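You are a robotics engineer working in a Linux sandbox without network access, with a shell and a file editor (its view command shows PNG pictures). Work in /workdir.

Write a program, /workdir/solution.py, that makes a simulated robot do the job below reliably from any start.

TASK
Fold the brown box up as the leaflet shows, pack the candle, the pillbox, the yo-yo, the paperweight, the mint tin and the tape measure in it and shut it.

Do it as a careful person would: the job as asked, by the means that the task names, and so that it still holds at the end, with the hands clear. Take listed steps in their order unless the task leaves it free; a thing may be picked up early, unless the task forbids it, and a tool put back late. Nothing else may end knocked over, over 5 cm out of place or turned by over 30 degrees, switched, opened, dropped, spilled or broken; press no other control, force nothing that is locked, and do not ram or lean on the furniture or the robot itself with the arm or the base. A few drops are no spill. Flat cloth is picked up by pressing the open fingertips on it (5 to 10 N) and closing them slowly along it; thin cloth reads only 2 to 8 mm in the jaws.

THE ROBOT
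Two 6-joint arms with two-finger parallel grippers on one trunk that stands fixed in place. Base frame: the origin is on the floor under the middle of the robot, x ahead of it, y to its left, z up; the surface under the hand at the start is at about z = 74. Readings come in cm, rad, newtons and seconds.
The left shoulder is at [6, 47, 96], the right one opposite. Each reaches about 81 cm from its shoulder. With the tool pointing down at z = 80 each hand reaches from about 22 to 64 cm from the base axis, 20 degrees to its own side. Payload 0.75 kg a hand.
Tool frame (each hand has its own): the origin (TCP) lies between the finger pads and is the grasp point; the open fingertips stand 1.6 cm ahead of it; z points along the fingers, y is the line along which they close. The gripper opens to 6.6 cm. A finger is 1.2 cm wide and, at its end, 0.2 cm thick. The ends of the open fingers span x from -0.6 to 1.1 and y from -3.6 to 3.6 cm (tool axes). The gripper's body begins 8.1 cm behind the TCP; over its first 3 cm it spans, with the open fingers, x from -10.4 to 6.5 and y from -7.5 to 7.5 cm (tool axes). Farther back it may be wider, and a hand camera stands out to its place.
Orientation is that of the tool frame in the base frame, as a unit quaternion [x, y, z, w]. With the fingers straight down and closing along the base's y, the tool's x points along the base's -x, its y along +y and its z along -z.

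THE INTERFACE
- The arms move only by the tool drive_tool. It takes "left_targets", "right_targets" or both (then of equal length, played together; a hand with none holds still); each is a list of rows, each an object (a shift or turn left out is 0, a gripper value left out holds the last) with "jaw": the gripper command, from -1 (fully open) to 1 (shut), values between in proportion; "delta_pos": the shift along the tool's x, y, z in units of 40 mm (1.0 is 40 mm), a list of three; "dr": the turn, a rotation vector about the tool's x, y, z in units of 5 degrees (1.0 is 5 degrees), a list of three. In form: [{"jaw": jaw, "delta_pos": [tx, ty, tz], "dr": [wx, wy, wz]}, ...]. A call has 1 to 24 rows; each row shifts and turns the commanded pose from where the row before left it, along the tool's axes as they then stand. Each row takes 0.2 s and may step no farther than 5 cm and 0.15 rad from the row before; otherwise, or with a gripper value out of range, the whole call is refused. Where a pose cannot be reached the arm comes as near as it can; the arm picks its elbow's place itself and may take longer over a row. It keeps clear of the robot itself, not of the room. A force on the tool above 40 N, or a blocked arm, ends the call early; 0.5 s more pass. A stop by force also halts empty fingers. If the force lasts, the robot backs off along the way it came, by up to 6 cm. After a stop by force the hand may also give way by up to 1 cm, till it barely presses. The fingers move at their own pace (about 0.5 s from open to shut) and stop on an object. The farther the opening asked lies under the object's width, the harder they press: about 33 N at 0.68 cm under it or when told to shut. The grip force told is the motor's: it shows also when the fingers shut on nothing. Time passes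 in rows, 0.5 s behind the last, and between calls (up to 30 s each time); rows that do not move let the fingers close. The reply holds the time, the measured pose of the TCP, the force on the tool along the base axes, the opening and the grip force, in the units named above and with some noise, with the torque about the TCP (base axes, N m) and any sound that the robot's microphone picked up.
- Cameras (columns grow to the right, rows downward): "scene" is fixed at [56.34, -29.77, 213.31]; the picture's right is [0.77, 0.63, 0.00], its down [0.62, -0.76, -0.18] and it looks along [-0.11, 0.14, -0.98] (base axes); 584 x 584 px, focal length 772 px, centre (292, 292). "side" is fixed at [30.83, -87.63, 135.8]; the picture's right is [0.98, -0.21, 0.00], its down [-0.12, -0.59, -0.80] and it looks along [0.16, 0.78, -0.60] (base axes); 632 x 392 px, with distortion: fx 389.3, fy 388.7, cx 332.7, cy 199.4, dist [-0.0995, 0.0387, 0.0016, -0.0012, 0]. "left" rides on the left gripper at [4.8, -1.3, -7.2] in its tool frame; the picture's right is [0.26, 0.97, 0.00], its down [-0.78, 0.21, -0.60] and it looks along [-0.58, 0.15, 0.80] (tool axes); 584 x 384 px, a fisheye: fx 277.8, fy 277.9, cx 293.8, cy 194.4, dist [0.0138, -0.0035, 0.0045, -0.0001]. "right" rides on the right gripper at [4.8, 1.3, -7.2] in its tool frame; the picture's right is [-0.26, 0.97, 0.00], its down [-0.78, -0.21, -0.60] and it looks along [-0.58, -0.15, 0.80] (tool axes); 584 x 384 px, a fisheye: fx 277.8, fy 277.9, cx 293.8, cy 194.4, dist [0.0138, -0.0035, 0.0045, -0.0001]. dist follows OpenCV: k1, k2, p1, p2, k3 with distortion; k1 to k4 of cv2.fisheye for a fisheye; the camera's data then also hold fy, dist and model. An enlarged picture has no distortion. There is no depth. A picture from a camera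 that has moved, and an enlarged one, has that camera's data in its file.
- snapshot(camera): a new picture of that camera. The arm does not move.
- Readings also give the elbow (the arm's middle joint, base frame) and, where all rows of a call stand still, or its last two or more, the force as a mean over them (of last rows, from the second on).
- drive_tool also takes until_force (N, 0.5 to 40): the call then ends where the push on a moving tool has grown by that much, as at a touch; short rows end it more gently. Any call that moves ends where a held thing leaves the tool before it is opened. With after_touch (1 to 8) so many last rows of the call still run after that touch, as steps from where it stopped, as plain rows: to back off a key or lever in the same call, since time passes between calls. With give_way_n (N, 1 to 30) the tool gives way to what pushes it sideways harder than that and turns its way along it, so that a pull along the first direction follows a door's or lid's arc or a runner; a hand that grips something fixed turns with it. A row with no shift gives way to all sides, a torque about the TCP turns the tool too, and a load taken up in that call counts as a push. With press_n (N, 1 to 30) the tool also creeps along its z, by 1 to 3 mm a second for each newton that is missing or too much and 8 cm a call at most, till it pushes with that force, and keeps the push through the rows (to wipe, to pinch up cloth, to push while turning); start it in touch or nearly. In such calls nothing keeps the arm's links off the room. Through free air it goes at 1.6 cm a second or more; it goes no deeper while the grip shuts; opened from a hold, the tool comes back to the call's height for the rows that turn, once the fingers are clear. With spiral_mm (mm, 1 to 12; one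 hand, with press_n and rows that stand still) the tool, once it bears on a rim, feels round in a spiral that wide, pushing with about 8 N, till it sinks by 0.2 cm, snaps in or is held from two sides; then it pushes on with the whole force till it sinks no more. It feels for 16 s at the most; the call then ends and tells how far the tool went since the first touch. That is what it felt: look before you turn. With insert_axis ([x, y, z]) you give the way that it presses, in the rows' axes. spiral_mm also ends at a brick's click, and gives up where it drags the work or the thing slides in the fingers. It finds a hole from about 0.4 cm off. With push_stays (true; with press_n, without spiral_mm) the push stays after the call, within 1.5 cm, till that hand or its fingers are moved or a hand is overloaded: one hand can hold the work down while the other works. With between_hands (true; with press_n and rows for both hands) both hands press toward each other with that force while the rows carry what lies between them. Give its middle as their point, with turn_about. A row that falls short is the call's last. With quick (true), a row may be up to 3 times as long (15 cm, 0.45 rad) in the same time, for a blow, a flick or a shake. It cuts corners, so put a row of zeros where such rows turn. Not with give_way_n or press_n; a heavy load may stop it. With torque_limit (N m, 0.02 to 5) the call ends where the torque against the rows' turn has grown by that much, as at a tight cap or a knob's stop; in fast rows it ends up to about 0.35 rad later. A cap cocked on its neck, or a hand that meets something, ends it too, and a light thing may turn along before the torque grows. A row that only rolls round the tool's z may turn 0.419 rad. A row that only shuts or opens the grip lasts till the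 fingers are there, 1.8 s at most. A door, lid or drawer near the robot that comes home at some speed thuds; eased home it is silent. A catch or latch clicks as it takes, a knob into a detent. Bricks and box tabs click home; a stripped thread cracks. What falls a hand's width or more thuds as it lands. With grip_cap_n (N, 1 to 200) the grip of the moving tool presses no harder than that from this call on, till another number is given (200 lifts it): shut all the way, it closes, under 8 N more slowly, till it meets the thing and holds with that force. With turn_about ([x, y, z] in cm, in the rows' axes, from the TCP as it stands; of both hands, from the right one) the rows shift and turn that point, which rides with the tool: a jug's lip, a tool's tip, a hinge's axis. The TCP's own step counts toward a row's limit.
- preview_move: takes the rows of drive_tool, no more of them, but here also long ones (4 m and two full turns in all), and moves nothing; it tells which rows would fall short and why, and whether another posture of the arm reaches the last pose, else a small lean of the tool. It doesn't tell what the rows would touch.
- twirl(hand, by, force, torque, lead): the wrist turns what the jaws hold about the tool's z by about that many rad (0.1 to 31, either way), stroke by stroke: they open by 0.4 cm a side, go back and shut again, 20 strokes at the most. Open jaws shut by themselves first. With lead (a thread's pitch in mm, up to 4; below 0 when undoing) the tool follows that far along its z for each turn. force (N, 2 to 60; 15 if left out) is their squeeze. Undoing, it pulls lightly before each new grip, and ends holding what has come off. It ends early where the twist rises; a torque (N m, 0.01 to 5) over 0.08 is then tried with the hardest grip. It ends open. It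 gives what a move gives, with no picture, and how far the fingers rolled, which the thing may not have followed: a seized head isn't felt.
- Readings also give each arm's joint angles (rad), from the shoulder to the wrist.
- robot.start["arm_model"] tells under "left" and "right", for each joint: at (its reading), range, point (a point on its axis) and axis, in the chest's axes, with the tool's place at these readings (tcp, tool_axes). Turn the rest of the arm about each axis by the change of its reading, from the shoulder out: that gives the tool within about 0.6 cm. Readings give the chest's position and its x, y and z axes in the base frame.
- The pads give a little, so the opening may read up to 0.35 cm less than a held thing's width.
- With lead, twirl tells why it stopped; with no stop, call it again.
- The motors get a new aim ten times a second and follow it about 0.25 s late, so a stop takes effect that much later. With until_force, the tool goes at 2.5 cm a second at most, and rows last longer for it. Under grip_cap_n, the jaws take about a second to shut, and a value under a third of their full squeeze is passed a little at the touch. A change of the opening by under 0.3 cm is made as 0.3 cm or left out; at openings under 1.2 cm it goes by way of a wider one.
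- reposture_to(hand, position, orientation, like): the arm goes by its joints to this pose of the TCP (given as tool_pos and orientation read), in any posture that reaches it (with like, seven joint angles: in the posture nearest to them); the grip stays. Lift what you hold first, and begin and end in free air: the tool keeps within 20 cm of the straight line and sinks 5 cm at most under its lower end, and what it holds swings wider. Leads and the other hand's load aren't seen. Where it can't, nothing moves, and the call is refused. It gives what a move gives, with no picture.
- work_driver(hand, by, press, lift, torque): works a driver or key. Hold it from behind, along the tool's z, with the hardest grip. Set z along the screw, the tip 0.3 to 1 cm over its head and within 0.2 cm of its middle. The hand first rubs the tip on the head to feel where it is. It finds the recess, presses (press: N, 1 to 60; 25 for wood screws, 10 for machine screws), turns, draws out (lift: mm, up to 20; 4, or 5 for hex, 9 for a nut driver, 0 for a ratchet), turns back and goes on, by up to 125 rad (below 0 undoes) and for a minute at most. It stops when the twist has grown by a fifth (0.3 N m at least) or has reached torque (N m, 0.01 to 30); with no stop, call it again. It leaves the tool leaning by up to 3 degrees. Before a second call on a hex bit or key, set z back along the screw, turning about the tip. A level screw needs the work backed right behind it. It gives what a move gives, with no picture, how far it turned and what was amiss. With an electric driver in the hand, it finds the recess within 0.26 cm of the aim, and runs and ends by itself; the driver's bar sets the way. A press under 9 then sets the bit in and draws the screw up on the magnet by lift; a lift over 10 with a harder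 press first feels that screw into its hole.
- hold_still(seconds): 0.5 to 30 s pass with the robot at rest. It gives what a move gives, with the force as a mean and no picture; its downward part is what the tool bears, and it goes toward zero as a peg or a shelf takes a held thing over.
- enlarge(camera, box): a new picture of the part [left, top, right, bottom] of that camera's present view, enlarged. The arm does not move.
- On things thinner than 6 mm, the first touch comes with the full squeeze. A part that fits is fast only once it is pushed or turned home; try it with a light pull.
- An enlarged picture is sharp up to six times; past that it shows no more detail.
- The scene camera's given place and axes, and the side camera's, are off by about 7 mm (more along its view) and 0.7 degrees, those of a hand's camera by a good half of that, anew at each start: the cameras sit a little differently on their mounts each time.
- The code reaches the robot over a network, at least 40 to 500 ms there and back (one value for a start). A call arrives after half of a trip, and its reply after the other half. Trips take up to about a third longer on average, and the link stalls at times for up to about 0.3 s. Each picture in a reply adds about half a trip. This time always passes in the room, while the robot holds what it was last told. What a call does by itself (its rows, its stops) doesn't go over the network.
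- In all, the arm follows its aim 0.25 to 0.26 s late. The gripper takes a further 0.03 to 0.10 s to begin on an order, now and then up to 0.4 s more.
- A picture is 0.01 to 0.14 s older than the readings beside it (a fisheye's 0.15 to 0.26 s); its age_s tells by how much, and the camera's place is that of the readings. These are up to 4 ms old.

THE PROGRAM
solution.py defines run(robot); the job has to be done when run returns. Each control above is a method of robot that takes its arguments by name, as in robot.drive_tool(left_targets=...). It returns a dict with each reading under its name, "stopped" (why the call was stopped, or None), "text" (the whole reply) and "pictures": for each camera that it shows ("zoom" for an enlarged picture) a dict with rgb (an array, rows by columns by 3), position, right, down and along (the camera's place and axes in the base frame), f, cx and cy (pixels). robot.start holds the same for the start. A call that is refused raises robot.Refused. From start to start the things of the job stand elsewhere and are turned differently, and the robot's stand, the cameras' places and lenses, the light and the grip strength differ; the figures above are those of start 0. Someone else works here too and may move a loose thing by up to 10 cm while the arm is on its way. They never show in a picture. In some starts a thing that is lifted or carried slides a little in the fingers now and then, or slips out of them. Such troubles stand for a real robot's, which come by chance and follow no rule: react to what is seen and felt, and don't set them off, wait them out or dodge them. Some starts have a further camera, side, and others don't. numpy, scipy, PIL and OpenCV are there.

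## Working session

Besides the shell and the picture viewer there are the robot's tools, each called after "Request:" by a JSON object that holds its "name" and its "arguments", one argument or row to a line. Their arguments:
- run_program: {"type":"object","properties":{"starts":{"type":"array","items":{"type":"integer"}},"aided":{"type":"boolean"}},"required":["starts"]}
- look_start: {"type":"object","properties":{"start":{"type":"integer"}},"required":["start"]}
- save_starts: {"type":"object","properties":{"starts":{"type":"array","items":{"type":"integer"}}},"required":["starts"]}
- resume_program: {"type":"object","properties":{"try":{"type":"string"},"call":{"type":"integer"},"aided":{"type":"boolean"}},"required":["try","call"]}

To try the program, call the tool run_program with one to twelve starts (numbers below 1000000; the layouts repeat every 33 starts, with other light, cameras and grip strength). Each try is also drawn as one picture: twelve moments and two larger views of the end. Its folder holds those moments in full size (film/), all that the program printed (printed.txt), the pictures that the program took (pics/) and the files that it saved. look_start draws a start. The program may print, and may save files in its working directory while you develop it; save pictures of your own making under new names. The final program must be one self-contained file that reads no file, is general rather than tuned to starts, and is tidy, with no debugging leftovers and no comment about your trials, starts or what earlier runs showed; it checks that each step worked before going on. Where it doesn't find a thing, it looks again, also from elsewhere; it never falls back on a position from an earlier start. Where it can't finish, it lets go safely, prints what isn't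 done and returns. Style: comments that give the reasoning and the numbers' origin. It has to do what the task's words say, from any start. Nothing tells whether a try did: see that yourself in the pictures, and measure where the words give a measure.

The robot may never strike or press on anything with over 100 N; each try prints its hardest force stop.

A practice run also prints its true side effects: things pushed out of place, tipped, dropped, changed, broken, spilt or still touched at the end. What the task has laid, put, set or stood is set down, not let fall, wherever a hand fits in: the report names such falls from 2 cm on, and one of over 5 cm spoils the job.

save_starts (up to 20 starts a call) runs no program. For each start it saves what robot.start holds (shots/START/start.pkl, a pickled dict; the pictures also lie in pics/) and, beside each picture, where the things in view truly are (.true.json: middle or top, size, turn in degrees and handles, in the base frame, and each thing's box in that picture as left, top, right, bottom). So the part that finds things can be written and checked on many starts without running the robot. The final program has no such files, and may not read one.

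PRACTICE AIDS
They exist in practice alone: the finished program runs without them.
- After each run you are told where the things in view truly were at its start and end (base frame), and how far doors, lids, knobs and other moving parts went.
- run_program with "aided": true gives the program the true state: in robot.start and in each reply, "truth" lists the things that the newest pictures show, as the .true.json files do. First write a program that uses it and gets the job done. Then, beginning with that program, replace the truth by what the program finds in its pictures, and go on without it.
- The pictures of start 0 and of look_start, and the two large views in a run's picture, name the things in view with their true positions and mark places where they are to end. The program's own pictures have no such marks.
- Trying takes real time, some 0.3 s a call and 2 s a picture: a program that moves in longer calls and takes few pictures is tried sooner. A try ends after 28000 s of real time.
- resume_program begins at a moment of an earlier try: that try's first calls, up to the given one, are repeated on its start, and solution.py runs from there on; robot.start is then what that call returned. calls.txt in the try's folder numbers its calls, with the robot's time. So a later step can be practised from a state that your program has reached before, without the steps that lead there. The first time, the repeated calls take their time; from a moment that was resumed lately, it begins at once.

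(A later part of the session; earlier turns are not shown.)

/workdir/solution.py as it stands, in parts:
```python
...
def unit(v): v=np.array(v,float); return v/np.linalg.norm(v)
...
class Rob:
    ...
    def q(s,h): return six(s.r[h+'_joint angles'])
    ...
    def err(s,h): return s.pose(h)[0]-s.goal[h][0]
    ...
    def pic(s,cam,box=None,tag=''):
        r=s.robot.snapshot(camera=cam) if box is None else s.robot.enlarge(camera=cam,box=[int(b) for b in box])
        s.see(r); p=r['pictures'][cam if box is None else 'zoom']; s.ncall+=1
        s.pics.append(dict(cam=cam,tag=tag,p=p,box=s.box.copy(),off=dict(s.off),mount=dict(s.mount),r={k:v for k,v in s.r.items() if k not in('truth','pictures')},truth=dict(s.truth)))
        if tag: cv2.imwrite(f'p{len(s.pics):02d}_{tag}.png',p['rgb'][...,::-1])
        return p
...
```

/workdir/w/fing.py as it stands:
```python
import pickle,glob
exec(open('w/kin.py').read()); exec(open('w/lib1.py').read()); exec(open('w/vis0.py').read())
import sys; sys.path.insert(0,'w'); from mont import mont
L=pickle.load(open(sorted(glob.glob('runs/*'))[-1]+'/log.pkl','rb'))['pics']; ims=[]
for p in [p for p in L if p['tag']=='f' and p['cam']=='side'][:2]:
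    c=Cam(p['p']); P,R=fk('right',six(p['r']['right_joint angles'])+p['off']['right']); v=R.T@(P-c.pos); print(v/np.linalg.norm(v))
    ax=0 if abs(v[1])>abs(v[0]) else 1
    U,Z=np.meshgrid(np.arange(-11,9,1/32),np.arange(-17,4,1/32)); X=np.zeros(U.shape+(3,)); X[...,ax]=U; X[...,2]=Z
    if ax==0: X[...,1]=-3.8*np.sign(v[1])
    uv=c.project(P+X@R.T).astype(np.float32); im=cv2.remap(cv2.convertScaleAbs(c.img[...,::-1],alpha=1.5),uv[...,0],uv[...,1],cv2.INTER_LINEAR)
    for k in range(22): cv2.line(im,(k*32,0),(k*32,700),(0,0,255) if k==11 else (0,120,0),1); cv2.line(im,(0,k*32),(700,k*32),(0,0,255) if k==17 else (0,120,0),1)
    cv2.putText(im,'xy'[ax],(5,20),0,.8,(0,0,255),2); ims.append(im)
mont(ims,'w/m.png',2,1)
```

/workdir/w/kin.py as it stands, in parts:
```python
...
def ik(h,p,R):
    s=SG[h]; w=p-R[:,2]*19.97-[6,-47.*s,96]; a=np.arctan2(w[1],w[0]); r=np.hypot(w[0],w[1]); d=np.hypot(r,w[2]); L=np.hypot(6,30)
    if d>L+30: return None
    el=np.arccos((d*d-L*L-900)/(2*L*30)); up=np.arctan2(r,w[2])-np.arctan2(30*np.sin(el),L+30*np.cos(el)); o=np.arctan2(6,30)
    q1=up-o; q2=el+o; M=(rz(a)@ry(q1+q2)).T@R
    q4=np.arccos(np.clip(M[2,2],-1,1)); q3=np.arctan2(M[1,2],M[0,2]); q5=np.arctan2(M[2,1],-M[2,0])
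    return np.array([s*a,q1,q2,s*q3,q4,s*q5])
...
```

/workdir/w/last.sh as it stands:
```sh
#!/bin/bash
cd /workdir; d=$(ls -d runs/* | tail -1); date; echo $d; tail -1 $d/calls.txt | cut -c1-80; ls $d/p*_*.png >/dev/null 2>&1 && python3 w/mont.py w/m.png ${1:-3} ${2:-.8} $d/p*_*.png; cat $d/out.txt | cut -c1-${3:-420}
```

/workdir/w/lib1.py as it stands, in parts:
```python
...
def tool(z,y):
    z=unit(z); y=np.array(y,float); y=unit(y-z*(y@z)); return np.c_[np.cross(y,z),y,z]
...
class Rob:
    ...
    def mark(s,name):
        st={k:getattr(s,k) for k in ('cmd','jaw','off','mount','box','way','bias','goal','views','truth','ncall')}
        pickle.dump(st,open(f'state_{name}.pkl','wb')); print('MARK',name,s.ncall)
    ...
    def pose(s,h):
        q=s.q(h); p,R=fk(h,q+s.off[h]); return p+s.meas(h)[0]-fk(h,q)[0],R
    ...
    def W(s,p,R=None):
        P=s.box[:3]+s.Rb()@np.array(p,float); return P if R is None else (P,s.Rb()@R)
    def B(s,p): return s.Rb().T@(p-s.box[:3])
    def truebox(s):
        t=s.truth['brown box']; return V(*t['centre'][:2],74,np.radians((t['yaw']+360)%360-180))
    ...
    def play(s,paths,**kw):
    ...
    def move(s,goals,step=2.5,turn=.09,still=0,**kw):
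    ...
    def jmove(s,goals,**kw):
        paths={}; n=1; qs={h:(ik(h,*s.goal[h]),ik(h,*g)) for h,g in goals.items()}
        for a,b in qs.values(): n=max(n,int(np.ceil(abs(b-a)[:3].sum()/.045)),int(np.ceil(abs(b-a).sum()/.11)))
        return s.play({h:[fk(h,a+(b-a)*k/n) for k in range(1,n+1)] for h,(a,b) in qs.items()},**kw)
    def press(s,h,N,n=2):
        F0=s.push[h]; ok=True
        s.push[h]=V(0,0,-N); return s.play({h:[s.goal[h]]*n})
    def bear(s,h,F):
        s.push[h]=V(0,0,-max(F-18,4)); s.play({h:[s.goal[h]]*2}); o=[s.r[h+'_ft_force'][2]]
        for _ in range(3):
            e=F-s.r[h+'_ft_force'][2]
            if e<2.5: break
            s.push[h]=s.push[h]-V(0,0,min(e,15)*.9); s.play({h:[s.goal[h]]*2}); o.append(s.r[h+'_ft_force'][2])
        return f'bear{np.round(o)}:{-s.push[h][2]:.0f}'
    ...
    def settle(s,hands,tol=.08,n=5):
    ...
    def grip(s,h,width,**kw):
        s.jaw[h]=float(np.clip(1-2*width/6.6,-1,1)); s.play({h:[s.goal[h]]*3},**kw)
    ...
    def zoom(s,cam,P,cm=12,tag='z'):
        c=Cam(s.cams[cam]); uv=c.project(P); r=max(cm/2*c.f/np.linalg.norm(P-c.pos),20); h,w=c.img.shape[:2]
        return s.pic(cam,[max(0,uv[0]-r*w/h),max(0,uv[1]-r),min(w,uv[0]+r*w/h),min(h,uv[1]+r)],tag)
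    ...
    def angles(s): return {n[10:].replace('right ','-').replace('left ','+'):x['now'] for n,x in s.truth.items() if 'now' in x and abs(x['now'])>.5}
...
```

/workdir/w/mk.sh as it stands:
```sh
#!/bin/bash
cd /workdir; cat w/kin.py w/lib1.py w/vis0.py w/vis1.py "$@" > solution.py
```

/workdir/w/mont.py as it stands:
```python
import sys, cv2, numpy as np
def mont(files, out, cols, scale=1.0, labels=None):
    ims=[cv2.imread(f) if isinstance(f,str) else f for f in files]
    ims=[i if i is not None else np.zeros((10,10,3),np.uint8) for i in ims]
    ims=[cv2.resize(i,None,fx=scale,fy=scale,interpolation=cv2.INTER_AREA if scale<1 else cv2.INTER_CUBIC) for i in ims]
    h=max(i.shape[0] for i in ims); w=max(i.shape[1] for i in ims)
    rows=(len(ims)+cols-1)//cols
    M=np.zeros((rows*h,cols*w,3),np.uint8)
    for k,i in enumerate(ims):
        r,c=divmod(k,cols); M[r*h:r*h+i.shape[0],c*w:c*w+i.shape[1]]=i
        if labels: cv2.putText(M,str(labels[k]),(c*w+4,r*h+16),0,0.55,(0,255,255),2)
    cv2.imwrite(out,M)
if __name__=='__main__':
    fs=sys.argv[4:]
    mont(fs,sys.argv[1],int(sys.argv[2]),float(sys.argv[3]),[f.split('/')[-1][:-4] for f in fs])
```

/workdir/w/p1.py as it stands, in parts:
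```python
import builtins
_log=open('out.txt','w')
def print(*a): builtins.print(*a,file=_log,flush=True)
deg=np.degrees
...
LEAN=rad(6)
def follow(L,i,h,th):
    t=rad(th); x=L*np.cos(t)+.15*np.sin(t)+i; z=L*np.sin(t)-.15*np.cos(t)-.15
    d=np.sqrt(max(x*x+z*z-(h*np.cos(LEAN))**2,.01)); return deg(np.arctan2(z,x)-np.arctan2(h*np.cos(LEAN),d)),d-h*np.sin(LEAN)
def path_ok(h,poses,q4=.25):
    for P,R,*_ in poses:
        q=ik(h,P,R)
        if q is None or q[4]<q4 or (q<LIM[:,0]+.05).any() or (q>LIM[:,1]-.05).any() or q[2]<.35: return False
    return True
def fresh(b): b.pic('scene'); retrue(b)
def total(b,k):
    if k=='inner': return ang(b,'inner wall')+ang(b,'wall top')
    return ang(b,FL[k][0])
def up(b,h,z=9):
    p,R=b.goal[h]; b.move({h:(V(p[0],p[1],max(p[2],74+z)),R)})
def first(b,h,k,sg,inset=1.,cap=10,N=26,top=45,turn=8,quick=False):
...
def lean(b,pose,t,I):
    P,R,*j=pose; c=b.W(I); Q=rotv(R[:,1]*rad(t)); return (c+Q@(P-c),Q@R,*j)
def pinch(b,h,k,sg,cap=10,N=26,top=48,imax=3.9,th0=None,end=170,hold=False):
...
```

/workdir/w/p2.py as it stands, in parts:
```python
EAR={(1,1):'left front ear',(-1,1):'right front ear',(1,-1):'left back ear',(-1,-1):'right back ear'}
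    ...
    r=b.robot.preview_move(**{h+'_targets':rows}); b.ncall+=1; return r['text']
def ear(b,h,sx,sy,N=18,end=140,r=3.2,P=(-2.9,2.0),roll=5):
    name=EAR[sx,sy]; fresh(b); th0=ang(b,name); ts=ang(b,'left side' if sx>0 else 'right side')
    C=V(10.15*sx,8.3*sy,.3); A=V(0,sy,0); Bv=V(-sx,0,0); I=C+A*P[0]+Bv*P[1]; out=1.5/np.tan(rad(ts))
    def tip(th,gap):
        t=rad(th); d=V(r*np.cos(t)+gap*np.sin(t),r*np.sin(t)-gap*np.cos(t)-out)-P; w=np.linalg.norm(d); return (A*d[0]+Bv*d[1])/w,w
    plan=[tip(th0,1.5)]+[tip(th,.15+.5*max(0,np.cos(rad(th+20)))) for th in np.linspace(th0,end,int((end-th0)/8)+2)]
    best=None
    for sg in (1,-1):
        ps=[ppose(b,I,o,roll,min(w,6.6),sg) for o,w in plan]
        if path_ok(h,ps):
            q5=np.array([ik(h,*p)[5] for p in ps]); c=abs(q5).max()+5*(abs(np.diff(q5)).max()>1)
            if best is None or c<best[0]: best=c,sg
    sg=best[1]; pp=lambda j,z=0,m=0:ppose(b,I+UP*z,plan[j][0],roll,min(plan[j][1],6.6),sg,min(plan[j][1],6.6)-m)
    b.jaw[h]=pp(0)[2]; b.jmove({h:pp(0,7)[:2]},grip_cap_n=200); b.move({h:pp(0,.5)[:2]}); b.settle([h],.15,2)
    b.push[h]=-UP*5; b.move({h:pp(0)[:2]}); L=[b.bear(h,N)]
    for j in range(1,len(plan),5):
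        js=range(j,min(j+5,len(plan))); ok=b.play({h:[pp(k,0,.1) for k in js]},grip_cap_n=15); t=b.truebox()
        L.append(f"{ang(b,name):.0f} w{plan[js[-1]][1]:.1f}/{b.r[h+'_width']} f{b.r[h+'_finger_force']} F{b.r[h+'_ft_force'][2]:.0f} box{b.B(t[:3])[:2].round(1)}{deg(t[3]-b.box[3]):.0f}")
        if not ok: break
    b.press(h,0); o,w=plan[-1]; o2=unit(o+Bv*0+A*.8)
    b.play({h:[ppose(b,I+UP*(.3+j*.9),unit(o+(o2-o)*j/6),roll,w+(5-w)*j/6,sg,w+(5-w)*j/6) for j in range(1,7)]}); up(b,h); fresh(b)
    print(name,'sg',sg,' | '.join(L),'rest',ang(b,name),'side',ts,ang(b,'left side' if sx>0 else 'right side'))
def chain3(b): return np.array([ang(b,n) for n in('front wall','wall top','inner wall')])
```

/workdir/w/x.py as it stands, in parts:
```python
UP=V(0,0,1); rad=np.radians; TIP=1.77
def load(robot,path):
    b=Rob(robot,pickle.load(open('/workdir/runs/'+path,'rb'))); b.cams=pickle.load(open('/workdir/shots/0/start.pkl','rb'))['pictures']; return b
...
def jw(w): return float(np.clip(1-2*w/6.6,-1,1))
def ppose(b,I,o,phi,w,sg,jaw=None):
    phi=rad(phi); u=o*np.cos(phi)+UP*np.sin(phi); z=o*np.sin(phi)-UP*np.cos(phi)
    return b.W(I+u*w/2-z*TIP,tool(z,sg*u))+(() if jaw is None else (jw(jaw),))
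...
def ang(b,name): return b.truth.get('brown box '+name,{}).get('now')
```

Request:
{"name": "resume_program", "arguments": {
  "try": "024_start0",
  "call": 529,
  "aided": true
}}

```text
start 0: the program ran to its end; ended at 780 s after 17 calls; force stops 0; side effects: none; picture: runs/026_start0/film.png
truly, at the start (base frame, cm): brown box middle [41.4, -15.2, 74.1], turned -172.0 degrees; candle middle [34.2, 22.2, 76.2], turned -90.0 degrees; brown box inside top [41.5, -15.3, 74.3], turned -172.0 degrees; pillbox middle [34.2, 13.2, 75.8], turned -90.0 degrees; yo-yo middle [43.2, 22.1, 76.2], turned -90.0 degrees; paperweight middle [43.2, 13.1, 75.9], turned -90.0 degrees; mint tin middle [52.2, 22.1, 75.7], turned -90.0 degrees; tape measure middle [51.9, 13.1, 75.7], turned -90.0 degrees; blue kit board middle [43.2, 17.6, 74.4], turned -90.0 degrees; brown box right front ear middle [27.7, -5.7, 74.1], turned to -0.0 degrees (shut 90.0, open 0.0); brown box wall top middle [39.7, -1.8, 74.1], turned to -0.0 degrees (shut 90.0, open 0.0); brown box front wall middle [40.0, -4.3, 74.1], turned to -0.0 degrees (shut 90.0, open 0.0); brown box inner wall middle [39.3, 0.8, 74.1], turned to 0.0 degrees (shut 90.0, open 0.0); brown box right side middle [29.1, -16.8, 74.1], turned to 0.0 degrees (shut 90.0, open 0.0); brown box left front ear middle [52.3, -2.4, 74.1], turned to -0.0 degrees (shut 90.0, open 0.0); brown box right back ear middle [30.6, -27.6, 74.1], turned to 0.0 degrees (shut 90.0, open 0.0)
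truly, at the end (base frame, cm): brown box middle [41.4, -16.1, 74.2], turned -168.0 degrees; candle middle [34.2, 22.2, 76.2], turned -90.0 degrees; brown box inside top [41.4, -16.3, 74.3], turned -168.0 degrees; pillbox middle [34.2, 13.2, 75.8], turned -90.0 degrees; yo-yo middle [43.2, 22.1, 76.2], turned -90.0 degrees; paperweight middle [43.2, 13.1, 75.9], turned -90.0 degrees; mint tin middle [52.2, 22.1, 75.7], turned -90.0 degrees; tape measure middle [51.9, 13.1, 75.7], turned -90.0 degrees; brown box back wall middle [43.6, -26.8, 74.2], turned to -0.0 degrees (shut 90.0, open 0.0); brown box left back ear middle [54.3, -24.4, 76.3], turned to -12.8 degrees (shut 90.0, open 0.0); brown box right back ear middle [32.9, -28.9, 76.3], turned to -12.4 degrees (shut 90.0, open 0.0); brown box lid middle [45.7, -37.0, 74.1], turned to 0.0 degrees (shut 90.0, open 0.0); brown box left lid wing middle [55.4, -35.3, 75.9], turned to 85.8 degrees (shut 90.0, open 0.0); brown box right lid wing middle [36.4, -39.2, 75.9], turned to 93.9 degrees (shut 90.0, open 0.0); blue kit board middle [43.2, 17.6, 74.4], turned -90.0 degrees; brown box left side middle [51.6, -14.0, 76.4], turned to 82.6 degrees (shut 90.0, open 0.0)
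truly, parts that move: brown box right front ear turns from 90 (shut) to 0 (open) degrees: -0 at the start, -0 to -0 on the way, -0 at the end; brown box wall top turns from 90 (shut) to 0 (open) degrees: -0 at the start, -0 to -0 on the way, -0 at the end; brown box front wall turns from 90 (shut) to 0 (open) degrees: -0 at the start, -0 to -0 on the way, -0 at the end; brown box inner wall turns from 90 (shut) to 0 (open) degrees: 0 at the start, 0 to 0 on the way, 0 at the end; brown box right side turns from 90 (shut) to 0 (open) degrees: 0 at the start, 0 to 0 on the way, 0 at the end; brown box left front ear turns from 90 (shut) to 0 (open) degrees: -0 at the start, -0 to -0 on the way, -0 at the end; brown box right back ear turns from 90 (shut) to 0 (open) degrees: 0 at the start, -12.4 to 0 on the way, -12.4 at the end; brown box lid flap turns from 90 (shut) to 0 (open) degrees: 92.9 at the start, 92.9 to 92.9 on the way, 92.9 at the end
```

```bash
cd /workdir && w/last.sh 2 1; python3 w/fing.py
```

```text
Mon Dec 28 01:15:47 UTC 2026
runs/026_start0
546 779.7 s enlarge
  ! stops so far: 5, the hardest at 40 N
[0.01 1.   0.  ]
[-1. -0.  0.]
```

View /workdir/w/m.png

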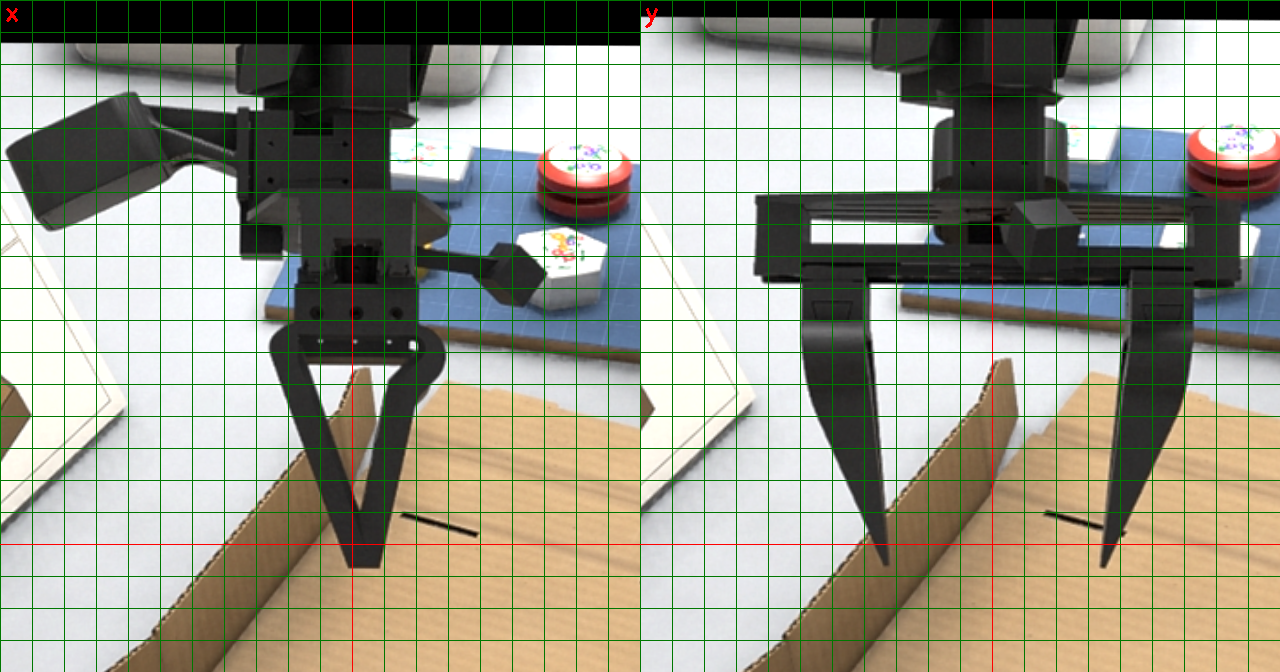

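```bash
cd /workdir
python3 - <<'E'
s=open('w/p2.py').read()
a=s.index("def ear("); z=s.index("def chain3")
s=s[:a]+'''def ear(b,h,sx,sy,N=16,P=(-2.5,2.1)):
    name=EAR[sx,sy]; fresh(b); ts=ang(b,'left side' if sx>0 else 'right side')
    C=V(10.15*sx,8.3*sy,.3); A=V(0,sy,0); Bv=V(-sx,0,0); I=C+A*P[0]+Bv*P[1]
    key=np.array([(-50,22,6.6),(-25,20,6.0),(0,16,4.9),(20,12,3.6),(35,8,2.4),(42,5,1.0)])
    plan=np.array([np.interp(np.linspace(0,5,21),np.arange(6),k) for k in key.T]).T
    def pp(j,sg,d=UP*0,w=None):
        az,ro,w0=plan[j]; w=w or w0; return ppose(b,I+d,A*np.cos(rad(az))+Bv*np.sin(rad(az)),ro,w,sg,w)
    best=None
    for sg in (1,-1):
        ps=[pp(j,sg) for j in range(21)]
        if path_ok(h,ps):
            q5=np.array([ik(h,*p[:2])[5] for p in ps]); c=abs(q5).max()+5*(abs(np.diff(q5)).max()>1)
            if best is None or c<best[0]: best=c,sg
    sg=best[1]; out=A*.3-Bv*1.1
    b.jaw[h]=-1; b.jmove({h:pp(0,sg,out+UP*7)[:2]},grip_cap_n=200); b.move({h:pp(0,sg,out+UP*.6)[:2]}); b.move({h:pp(0,sg,UP*.5)[:2]},step=.6); b.settle([h],.15,2)
    b.push[h]=-UP*5; b.move({h:pp(0,sg)[:2]}); L=[b.bear(h,N)]
    for j in range(1,21,5):
        ok=b.play({h:[pp(k,sg) for k in range(j,j+5)]},grip_cap_n=8); t=b.truebox()
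        L.append(f"{ang(b,name):.0f} w{plan[j+4,2]:.1f}/{b.r[h+'_width']} f{b.r[h+'_finger_force']} F{b.r[h+'_ft_force'][2]:.0f} box{b.B(t[:3])[:2].round(1)}{deg(t[3]-b.box[3]):.0f}")
        if not ok: break
    b.play({h:[pp(20-j,sg,w=1+j*.7) for j in range(1,7)]}); b.press(h,0); up(b,h); fresh(b)
    print(name,'sg',sg,' | '.join(L),'rest',ang(b,name),'side',ts,ang(b,'left side' if sx>0 else 'right side'))
def carry(b,h,new,sx=1):
    fresh(b); ts=ang(b,'left side' if sx>0 else 'right side'); C=V(10.15*sx,0,.15); o=V(sx,0,0); sg=-sx
    G=C+(o*np.cos(rad(ts))+UP*np.sin(rad(ts)))*2.5; R=tool(-UP,sg*o); pose=lambda z:b.W(G+UP*(TIP+z),R)
    b.jaw[h]=jw(3.5); b.jmove({h:pose(5)},grip_cap_n=200); b.move({h:pose(0)}); b.grip(h,0); b.box=new.copy(); b.move({h:pose(0)},step=1,turn=.04); b.settle([h],.15,2); b.grip(h,3.5); up(b,h); fresh(b); print('carry',b.box)
def profile(a):
    t=np.radians(np.cumsum(a)); return np.cumsum(np.r_[[[0,0]],np.c_[np.cos(t),np.sin(t)]*V(4.51,.67,4.29)[:,None]],0),t
def wall_up(b,h,sg=1,N=22,cap=10,top=48,x=0):
    fresh(b); a0=chain3(b); C=V(x,8.65,.15); o=V(0,1,0)
    def geo(al,phi,i):
        p,t=profile([al,a0[1],a0[2]]); n=np.c_[np.sin(t),-np.cos(t)]*.15; pts=np.r_[p[1:]+n,p[1:3]+n[1:]]+[i,-.15]
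        u=V(np.cos(rad(phi)),np.sin(rad(phi))); hh=pts@V(-u[1],u[0]); w=pts@u-hh*np.tan(LEAN); k=np.argmax(np.where(hh>0,w,-9)); return w[k],hh[k]
    i=min(3,6.6-.45-geo(a0[0],0,0)[0]); I=C-o*i+UP*.15; b.jaw[h]=-1
    h0=min(profile(a0)[0][1,1]+.2,2.2); plan=[]; a=0
    for th in np.linspace(a0[0],92,int((92-a0[0])/5)+2):
        a=min(top,max(a,follow(4.9,i,h0,th)[0]+3)) if plan else 0; w=geo(th,a,i)[0]
        if a==top and th-a<38: break
        plan.append((th,a,w))
    pp=lambda a,w,j=None,z=0:ppose(b,I+UP*(z+.15*np.sin(rad(a))),o,a,w,sg,j)
    b.jmove({h:pp(0,6.6,z=9)},grip_cap_n=200); b.move({h:pp(0,6.6,z=.5)}); b.settle([h],.12,2)
    b.push[h]=-UP*5; b.move({h:pp(0,6.6)}); out=[b.bear(h,N)]
    b.play({h:[pp(0,w,w-.8*j/3) for j,w in enumerate(np.linspace(6.6,plan[0][2],4)) if j]},grip_cap_n=cap)
    for j in range(1,len(plan),5):
        ok=b.play({h:[pp(a,w,w-.8) for th,a,w in plan[j:j+5]]}); th,al,w=plan[j:j+5][-1]
        out.append(f'{th:.0f}/{chain3(b).round()} a{al:.0f} w{w:.1f}/{b.r[h+"_width"]} f{b.r[h+"_finger_force"]}')
        if not ok: break
    b.zoom('side',b.W(V(0,8,3)),20,'w'); w=b.r[h+'_width']
    b.play({h:[pp(al+(10-al)*j/8,w+(6.6-w)*min(j/3,1),w+(6.6-w)*min(j/3,1)) for j in range(1,9)]}); b.press(h,0); up(b,h,12); fresh(b)
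    print(f'wall i{i:.1f}',' | '.join(out),'rest',chain3(b),b.angles())
'''+s[z:]
open('w/p2.py','w').write(s)
E
cat > w/e9.py <<'E'
def main(robot):
    b=load(robot,'024_start0/state_b.pkl'); h='right'; fresh(b); up(b,h,10)
    carry(b,h,V(41,-17,74,0))
    for sx,sy in EAR: ear(b,h,sx,sy)
    b.mark('ears')
    for n in range(5):
        if total(b,'inner')<3: first(b,h,'inner',1)
        elif total(b,'inner')<72: pinch(b,h,'inner',1,N=22,end=147); print(chain3(b))
    b.mark('L')
    for n in range(3):
        if chain3(b)[0]<40: wall_up(b,h)
    b.mark('wall')
E
w/mk.sh w/x.py w/p1.py w/p2.py w/e9.py
```

```text
(no output)
```

Request:
{"name": "resume_program", "arguments": {
  "try": "024_start0",
  "call": 529,
  "aided": true
}}

```text
start 0: the program ran to its end; ended at 1024 s after 204 calls; force stops 1, the hardest at 40 N; side effects: tee basket was pushed out of place; picture: runs/027_start0/film.png
truly, at the start (base frame, cm): brown box middle [41.4, -15.2, 74.1], turned -172.0 degrees; candle middle [34.2, 22.2, 76.2], turned -90.0 degrees; brown box inside top [41.5, -15.3, 74.3], turned -172.0 degrees; pillbox middle [34.2, 13.2, 75.8], turned -90.0 degrees; yo-yo middle [43.2, 22.1, 76.2], turned -90.0 degrees; paperweight middle [43.2, 13.1, 75.9], turned -90.0 degrees; mint tin middle [52.2, 22.1, 75.7], turned -90.0 degrees; tape measure middle [51.9, 13.1, 75.7], turned -90.0 degrees; blue kit board middle [43.2, 17.6, 74.4], turned -90.0 degrees; brown box right front ear middle [27.7, -5.7, 74.1], turned to -0.0 degrees (shut 90.0, open 0.0); brown box wall top middle [39.7, -1.8, 74.1], turned to -0.0 degrees (shut 90.0, open 0.0); brown box front wall middle [40.0, -4.3, 74.1], turned to -0.0 degrees (shut 90.0,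 open 0.0); brown box inner wall middle [39.3, 0.8, 74.1], turned to 0.0 degrees (shut 90.0, open 0.0); brown box right side middle [29.1, -16.8, 74.1], turned to 0.0 degrees (shut 90.0, open 0.0); brown box left front ear middle [52.3, -2.4, 74.1], turned to -0.0 degrees (shut 90.0, open 0.0); brown box right back ear middle [30.6, -27.6, 74.1], turned to 0.0 degrees (shut 90.0, open 0.0)
truly, at the end (base frame, cm): brown box middle [53.4, -29.0, 74.2], turned -134.0 degrees; candle middle [34.2, 22.2, 76.2], turned -90.0 degrees; brown box inside top [53.5, -29.1, 74.3], turned -134.0 degrees; pillbox middle [34.2, 13.2, 75.8], turned -90.0 degrees; yo-yo middle [43.2, 22.1, 76.2], turned -90.0 degrees; paperweight middle [43.2, 13.1, 75.9], turned -90.0 degrees; mint tin middle [52.2, 22.1, 75.7], turned -90.0 degrees; tape measure middle [51.9, 13.1, 75.7], turned -90.0 degrees; brown box inner wall middle [43.5, -19.4, 77.0], turned to 1.5 degrees (shut 90.0, open 0.0); brown box wall top middle [43.9, -19.8, 74.5], turned to 75.8 degrees (shut 90.0, open 0.0); brown box front wall middle [45.5, -21.4, 74.1], turned to 0.0 degrees (shut 90.0, open 0.0); brown box left front ear middle [52.1, -15.4, 76.9], turned to 44.9 degrees (shut 90.0, open 0.0); brown box right front ear middle [38.2, -28.6, 76.4], turned to 1.2 degrees (shut 90.0, open 0.0); brown box right side middle [46.2, -36.4, 76.4], turned to 86.2 degrees (shut 90.0, open 0.0); brown box left side middle [60.9, -21.2, 76.3], turned to 72.8 degrees (shut 90.0, open 0.0); blue kit board middle [43.2, 17.6, 74.4], turned -90.0 degrees
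truly, parts that move: brown box right front ear turns from 90 (shut) to 0 (open) degrees: -0 at the start, -12.2 to 9.5 on the way, 1.2 at the end; brown box wall top turns from 90 (shut) to 0 (open) degrees: -0 at the start, -0 to 140.4 on the way, 75.8 at the end; brown box front wall turns from 90 (shut) to 0 (open) degrees: -0 at the start, -1.3 to 2.7 on the way, 0 at the end; brown box inner wall turns from 90 (shut) to 0 (open) degrees: 0 at the start, -1.2 to 12.8 on the way, 1.5 at the end; brown box right side turns from 90 (shut) to 0 (open) degrees: 0 at the start, 0 to 106.8 on the way, 86.2 at the end; brown box left front ear turns from 90 (shut) to 0 (open) degrees: -0 at the start, -12.8 to 86.2 on the way, 44.9 at the end; brown box right back ear turns from 90 (shut) to 0 (open) degrees: 0 at the start, -12.4 to 14.8 on the way, 2.3 at the end; brown box lid flap turns from 90 (shut) to 0 (open) degrees: 92.9 at the start, 92.9 to 92.9 on the way, 92.9 at the end
```

```bash
cd /workdir && w/last.sh 2 1
```

```text
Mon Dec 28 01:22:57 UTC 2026
runs/027_start0
733 1024.2 s snapshot
  ! stops so far: 5, the hardest at 40 N
carry [ 41.58 -16.97  74.     0.  ]
left front ear sg 1 bear[ 6. 10. 16.]:18 | 9 w5.7/5.7 f0.1 F14 box[-0.1 -0.3]2 | 9 w4.2/5.18 f8.3 F16 box[ 4.9 -4.2]33 | 13 w2.7/5.07 f5.0 F15 box[ 8.5 -5.3]53 | 47 w1.0/4.14 f3.1 F15 box[ 9.8 -5.3]59 rest 27.5 side 83.3 83.4
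right front ear sg 1 bear[10. 15.]:9 | 9 w5.7/5.62 f0.1 F15 box[ 0.2 -0.2]0 | 9 w4.2/5.44 f7.9 F17 box[-2.9 -3.3]-27 | 9 w2.7/5.33 f5.1 F17 box[-7.1 -4.6]-51 | 10 w1.0/5.33 f5.6 F16 box[-9.5 -4.8]-63 rest 2.2 side 85.9 86.3
left back ear sg -1 bear[ 8. 14.]:11 | 10 w5.7/5.74 f3.3 F12 box[0.5 0.4]-3 | 59 w4.2/4.33 f0.2 F11 box[2.  2.5]-16 | 91 w2.7/2.74 f0.0 F14 box[2.1 2.5]-16 | 120 w1.0/0.96 f0.0 F15 box[2.  2.5]-16 rest 60.5 side 83.4 73.4
right back ear sg -1 bear[11. 16.]:9 | 15 w5.7/5.59 f0.0 F16 box[0.2 0.1]0 | 15 w4.2/5.4 f10.2 F21 box[-3.2  3.5]27 | 15 w2.7/5.29 f5.1 F18 box[-7.   4.9]50 | 15 w1.0/5.14 f6.1 F18 box[-9.6  5.1]63 rest 2.3 side 86.3 86.4
MARK ears 611
  ! stopped in row 2 (right hand): the held thing left the tool; the commanded pose is now the measured one
STOP stopped in row 2 (right hand): the held thing left the tool; the commanded pose is now the measured one
inner i1.5 tl0 bear[11. 17. 20.]:19 grip6 in(-1.46,0.31) out(4.64,0.28) box0.0 F21 f9.9 | 35/35 a22 w5.8/5.88 f9.6 | 64/56 a46 w5.3/4.92 f3.6 | end in(-0.70,0.53) out(2.75,4.04) box-0.2 F20 f3.6 max 55.9 rest 18.4
[-0.  18.5 -0.1]
STOP stopped in row 2 (right hand): the held thing left the tool; the commanded pose is now the measured one
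inner i1.7 tl0 bear[10. 18. 18. 22.]:21 grip18 in(-1.69,0.27) out(4.30,0.20) box0.0 F22 f9.5 | 48/49 a22 w5.6/5.62 f8.9 | 78/76 a44 w4.9/4.85 f6.6 | end in(-1.36,0.49) out(2.14,3.85) box0.0 F26 f6.6 max 76.4 rest 28.8
[-0.  28.7  0.1]
  ! stops so far: 6, the hardest at 40 N
  ! stopped in row 6 (right hand): the force on the tool passed its limit at 40 N (the readings are from after the stop); the commanded pose is now the measured one
STOP stopped in row 6 (right hand): the force on the tool passed its limit at 40 N (the readings are from after the stop); the commanded pose is now the measured one
inner i2.0 tl0 bear[ 7. 18. 19. 20.]:23 grip29 in(-1.94,0.30) out(3.91,0.29) box0.0 F21 f9.8 | 58/58 a20 w5.3/5.22 f6.9 | 88/82 a40 w4.4/4.29 f6.8 | 117/106 a48 w2.7/2.92 f8.0 | 147/106 a48 w1.1/2.04 f16.8 | end in(-0.41,1.00) out(0.94,2.54) box-0.1 F3 f16.8 max 106.5 rest 52.8
[-0.  51.5  1.3]
inner i3.2 tl0 bear[10. 16. 20.]:20 grip61 in(-3.02,0.30) out(2.57,1.40) box0.0 F21 f0.0 | 83/90 a26 w5.3/4.4 f0.0 | 112/113 a40 w3.7/3.29 f0.1 | 142/138 a44 w2.0/1.66 f0.4 | 147/143 a44 w1.8/1.37 f0.0 | end in(-2.57,0.47) out(-1.60,1.44) box0.0 F19 f0.0 max 143.4 rest 77.3
[-0.  75.8  1.5]
MARK L 680
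wall i0.9 bear[10. 17. 18. 22.]:23 | 24/[  3. 116.   2.] a19 w5.5/4.88 f2.3 | 48/[  0. 120.   3.] a40 w5.2/4.22 f0.0 | 53/[  3. 120.   4.] a44 w5.1/4.22 f0.1 rest [ 0.  75.8  1.5] {'-front ear': 1.2, 'wall top': 75.8, 'inner wall': 1.5, '-side': 86.2, '+front ear': 44.9, '-back ear': 2.3, '+side': 72.9, '+back ear': 60.2, '-lid wing': 93.7, '+lid wing': 85.6, 'lid flap': 92.9}
wall i0.9 bear[10. 19. 20.]:17 | 24/[-0. 83.  1.] a19 w5.5/4.7 f0.0 | 48/[ -0. 101.   3.] a40 w5.2/4.25 f0.1 | 53/[ -0. 104.   3.] a44 w5.1/4.25 f0.0 rest [ 0.  75.8  1.5] {'-front ear': 1.2, 'wall top': 75.8, 'inner wall': 1.5, '-side': 86.2, '+front ear': 44.9, '-back ear': 2.3, '+side': 72.9, '+back ear': 60.2, '-lid wing': 93.7, '+lid wing': 85.6, 'lid flap': 92.9}
wall i0.9 bear[ 9. 17. 20.]:20 | 24/[-0. 83.  1.] a19 w5.5/4.66 f0.1 | 48/[ -0. 102.   3.] a40 w5.2/4.14 f0.0 | 53/[ -0. 105.   3.] a44 w5.1/4.14 f0.1 rest [ 0.  75.8  1.5] {'-front ear': 1.2, 'wall top': 75.8, 'inner wall': 1.5, '-side': 86.2, '+front ear': 44.9, '-back ear': 2.3, '+side': 72.8, '+back ear': 60.2, '-lid wing': 93.7, '+lid wing': 85.6, 'lid flap': 92.9}
MARK wall 733
```

```bash
cd /workdir
python3 - <<'E'
s=open('w/p2.py').read()
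s=s.replace("N=16,P=(-2.5,2.1)","N=21,P=(-2.5,2.2)")
s=s.replace("key=np.array([(-50,22,6.6),(-25,20,6.0),(0,16,4.9),(20,12,3.6),(35,8,2.4),(42,5,1.0)])","key=np.array([(-38,6,6.6,24),(-20,5,6.3,24),(0,4,5.3,18),(18,4,3.9,8),(33,4,2.5,0),(40,4,1.0,0)])")
s=s.replace("az,ro,w0=plan[j]; w=w or w0; return ppose(b,I+d,A*np.cos(rad(az))+Bv*np.sin(rad(az)),ro,w,sg,w)",
"az,ro,w0,tl=plan[j]; w=w or w0; J=I+d+UP*.5*np.sin(rad(tl)); return lean(b,ppose(b,J,A*np.cos(rad(az))+Bv*np.sin(rad(az)),ro,w,sg,w),tl*sg*sx*sy,J)")
s=s.replace("if not ok: break\n    b.play({h:[pp(20","if not ok or b.r[h+'_width']>plan[j+4,2]+.5: break\n    b.play({h:[pp(j+4-m,sg,w=min(6.6,plan[j+4,2]+m*.7)) for m in range(1,5)]}) #")
s=s.replace("b.play({h:[pp(j+4-m,sg,w=min(6.6,plan[j+4,2]+m*.7)) for m in range(1,5)]}) #-j,sg,w=1+j*.7) for j in range(1,7)]}); b.press","b.play({h:[pp(j+4-m,sg,w=min(6.6,plan[j+4,2]+m*1.)) for m in range(1,5)]}); b.press")
s+='''
def ldir(b,P,tilt):
    d=unit(V(*(P-V(6,47,0))[:2],0)); z=d*np.sin(rad(tilt))-UP*np.cos(rad(tilt)); return tool(z,np.cross(UP,d))
def lpose(b,p,tilt=25):
    P=b.W(p)
    while True:
        R=ldir(b,P,tilt); T=P-R[:,2]*TIP; q=ik('left',T,R)
        if q is not None and q[2]>.55 or tilt>60: return T,R
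        tilt+=1
def front(b,x=-5):
    fresh(b); h='right'; C=V(x,8.65,.15); a=chain3(b); p,t=profile(a)
    R=tool(-UP,V(1,0,0)); pin=lambda z:b.W(V(x+3,-4.5,z+TIP),R)
    print('pin R',pin(0)[1][:,0]); b.jaw[h]=jw(3)
    if pin(0)[1][1,0]<0: R=tool(-UP,V(-1,0,0))
    b.jmove({h:pin(8)},grip_cap_n=200); b.move({h:pin(.3)},step=1.5); b.bear(h,24)
    h='left'; b.jaw[h]=1; L=lambda y,z,t=25:lpose(b,C+V(0,y,z),t); y0=p[3,0]+1.2
    b.jmove({h:L(y0,9)}); b.move({h:L(y0,.9)}); b.settle([h]); print(b.err(h))
    path=[(y0-1.5,.9),(y0-3,1.0),(5.2,1.3)]+[(5.3*np.cos(rad(t)),5.3*np.sin(rad(t))) for t in range(25,116,15)]+[(-2.7,4.2),(-2.8,3.5)]
    for k,(y,z) in enumerate(path):
        b.move({h:L(y,z,min(25+3*k,40))},step=.7); P,Q=b.pose(h); t=b.truebox()
        print(f'{y:.1f},{z:.1f}',(b.B(P+Q[:,2]*TIP)-C)[1:].round(1),chain3(b).round(),'box',b.B(t[:3])[:2].round(1),round(deg(t[3]-b.box[3])),'tilt',round(deg(np.arccos(-Q[2,2]))))
        if k in(3,7,11): b.pic('scene',[200,170,380,350],'f')
    print(b.angles()); b.mark('held')
def squeeze(b,x=5):
    h='right'; b.press(h,0); up(b,h,11); fresh(b); print('free',chain3(b),b.box); C=V(x,8.65,.15); o=V(0,1,0); sg=1
    pp=lambda y,z,w:ppose(b,C+V(0,y,z),o,0,w,sg,w)
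    b.jaw[h]=jw(5); b.jmove({h:pp(-3.4,6.5,5)[:2]}); b.settle([h]); b.pic(h,tag='s')
    for k,(y,z,w) in enumerate(((-3.4,3.6,5),(-3.4,2.7,4.5),(-3,2.1,3.6),(-2.4,1.6,2.8),(-1.6,1.3,1.9),(-.9,1.2,1.0))):
        b.jaw[h]=jw(w); b.move({h:pp(y,z,w)[:2]},step=.5); print(y,z,b.r[h+'_width'],b.r[h+'_finger_force'],chain3(b))
        if k==2: P,Q=b.goal['left']; b.move({'left':(P-Q[:,2]*8,Q)})
    b.grip(h,0); print('grip',b.r[h+'_width'],b.r[h+'_finger_force'],chain3(b)); b.pic(h,tag='s'); b.grip(h,4); print('open',b.angles()); up(b,h,11); fresh(b); print(b.angles()); b.zoom('side',b.W(V(0,4,2)),24,'s')
'''
open('w/p2.py','w').write(s)
E
grep -n "plan\[j+4" w/p2.py | cut -c1-200
cat > w/e9.py <<'E'
def main(robot):
    b=load(robot,'024_start0/state_b.pkl'); h='right'; fresh(b); up(b,h,10)
    carry(b,h,V(41,-17,74,0))
    for sx,sy in EAR:
        ear(b,h,sx,sy)
        if np.linalg.norm(b.box[:2]-[41,-17])>2 or abs(b.box[3])>.1: carry(b,h,V(41,-17,74,0))
    b.mark('ears')
    for n in range(5):
        if total(b,'inner')<3: first(b,h,'inner',1)
        elif total(b,'inner')<45: pinch(b,h,'inner',1,N=21,end=108); print(chain3(b))
    b.mark('L')
    front(b); squeeze(b); b.mark('rolled')
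E
w/mk.sh w/x.py w/p1.py w/p2.py w/e9.py
python3 - <<'E'
exec(open('/workdir/solution.py').read().replace("_log=open('out.txt','w')","import sys;_log=sys.stdout"))
class Bx:
    def W(s,p,R=None): return p if R is None else (p,R)
for sx,sy in EAR:
  for sg in (1,-1):
    A=V(0,sy,0); Bv=V(-sx,0,0); o=A; R=lean(Bx(),ppose(Bx(),UP*0,o,0,6,sg,6),24*sg*sx*sy,UP*0)[1]; print(sx,sy,sg,'up.b',round(-R[:,2]@Bv,2))
E
```

```text
25:        L.append(f"{ang(b,name):.0f} w{plan[j+4,2]:.1f}/{b.r[h+'_width']} f{b.r[h+'_finger_force']} F{b.r[h+'_ft_force'][2]:.0f} box{b.B(t[:3])[:2].round(1)}{deg(t[3]-b.box[3]):.0f}")
26:        if not ok or b.r[h+'_width']>plan[j+4,2]+.5: break
27:    b.play({h:[pp(j+4-m,sg,w=min(6.6,plan[j+4,2]+m*1.)) for m in range(1,5)]}); b.press(h,0); up(b,h); fresh(b)
1 1 1 up.b -0.41
1 1 -1 up.b -0.41
-1 1 1 up.b -0.41
-1 1 -1 up.b -0.41
1 -1 1 up.b -0.41
1 -1 -1 up.b -0.41
-1 -1 1 up.b -0.41
-1 -1 -1 up.b -0.41
```

Request:
{"name": "resume_program", "arguments": {
  "try": "024_start0",
  "call": 529,
  "aided": true
}}

```text
start 0: the program ran to its end; ended at 776 s after 14 calls; force stops 0; side effects: none; picture: runs/028_start0/film.png
truly, at the start (base frame, cm): brown box middle [41.4, -15.2, 74.1], turned -172.0 degrees; candle middle [34.2, 22.2, 76.2], turned -90.0 degrees; brown box inside top [41.5, -15.3, 74.3], turned -172.0 degrees; pillbox middle [34.2, 13.2, 75.8], turned -90.0 degrees; yo-yo middle [43.2, 22.1, 76.2], turned -90.0 degrees; paperweight middle [43.2, 13.1, 75.9], turned -90.0 degrees; mint tin middle [52.2, 22.1, 75.7], turned -90.0 degrees; tape measure middle [51.9, 13.1, 75.7], turned -90.0 degrees; blue kit board middle [43.2, 17.6, 74.4], turned -90.0 degrees; brown box right front ear middle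 [27.7, -5.7, 74.1], turned to -0.0 degrees (shut 90.0, open 0.0); brown box wall top middle [39.7, -1.8, 74.1], turned to -0.0 degrees (shut 90.0, open 0.0); brown box front wall middle [40.0, -4.3, 74.1], turned to -0.0 degrees (shut 90.0, open 0.0); brown box inner wall middle [39.3, 0.8, 74.1], turned to 0.0 degrees (shut 90.0, open 0.0); brown box right side middle [29.1, -16.8, 74.1], turned to 0.0 degrees (shut 90.0, open 0.0); brown box left front ear middle [52.3, -2.4, 74.1], turned to -0.0 degrees (shut 90.0, open 0.0); brown box right back ear middle [30.6, -27.6, 74.1], turned to 0.0 degrees (shut 90.0, open 0.0)
truly, at the end (base frame, cm): brown box middle [41.7, -17.0, 74.2], turned -179.0 degrees; candle middle [34.2, 22.2, 76.2], turned -90.0 degrees; brown box inside top [41.7, -17.2, 74.3], turned -179.0 degrees; pillbox middle [34.2, 13.2, 75.8], turned -90.0 degrees; yo-yo middle [43.2, 22.1, 76.2], turned -90.0 degrees; paperweight middle [43.2, 13.1, 75.9], turned -90.0 degrees; mint tin middle [52.2, 22.1, 75.7], turned -90.0 degrees; tape measure middle [51.9, 13.1, 75.7], turned -90.0 degrees; brown box left side middle [52.1, -16.9, 76.4], turned to 83.3 degrees (shut 90.0, open 0.0); brown box left back ear middle [52.8, -27.7, 76.3], turned to -12.8 degrees (shut 90.0, open 0.0); brown box left front ear middle [52.6, -5.8, 76.3], turned to -12.8 degrees (shut 90.0, open 0.0); brown box back wall middle [41.8, -27.9, 74.2], turned to 0.0 degrees (shut 90.0, open 0.0); brown box front wall middle [41.6, -6.1, 74.2], turned to 0.0 degrees (shut 90.0, open 0.0); brown box wall top middle [41.5, -3.5, 74.2], turned to 7.0 degrees (shut 90.0, open 0.0); blue kit board middle [43.2, 17.6, 74.4], turned -90.0 degrees; brown box inner wall middle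 [41.5, -1.0, 74.5], turned to -1.1 degrees (shut 90.0, open 0.0)
truly, parts that move: brown box right front ear turns from 90 (shut) to 0 (open) degrees: -0 at the start, -0 to -0 on the way, -0 at the end; brown box wall top turns from 90 (shut) to 0 (open) degrees: -0 at the start, -0 to 7 on the way, 7 at the end; brown box front wall turns from 90 (shut) to 0 (open) degrees: -0 at the start, -0 to -0 on the way, 0 at the end; brown box inner wall turns from 90 (shut) to 0 (open) degrees: 0 at the start, -1.1 to 0 on the way, -1.1 at the end; brown box right side turns from 90 (shut) to 0 (open) degrees: 0 at the start, 0 to 0 on the way, 0 at the end; brown box left front ear turns from 90 (shut) to 0 (open) degrees: -0 at the start, -12.8 to -0 on the way, -12.8 at the end; brown box right back ear turns from 90 (shut) to 0 (open) degrees: 0 at the start, -12.4 to 0 on the way, -12.4 at the end; brown box lid flap turns from 90 (shut) to 0 (open) degrees: 92.9 at the start, 92.9 to 92.9 on the way, 92.9 at the end
```

```bash
cd /workdir && w/last.sh 3 .7
```

```text
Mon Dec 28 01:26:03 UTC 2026
runs/028_start0
543 776.2 s snapshot
  ! stops so far: 5, the hardest at 40 N
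carry [ 41.48 -17.07  74.     0.02]
Traceback (most recent call last):
  File "solution.py", line 388, in run
    try: main(robot)
         ~~~~^^^^^^^
  File "solution.py", line 483, in main
    ear(b,h,sx,sy)
    ~~~^^^^^^^^^^^
  File "solution.py", line 410, in ear
    sg=best[1]; out=A*.3-Bv*1.1
       ~~~~^^^
TypeError: 'NoneType' object is not subscriptable
```

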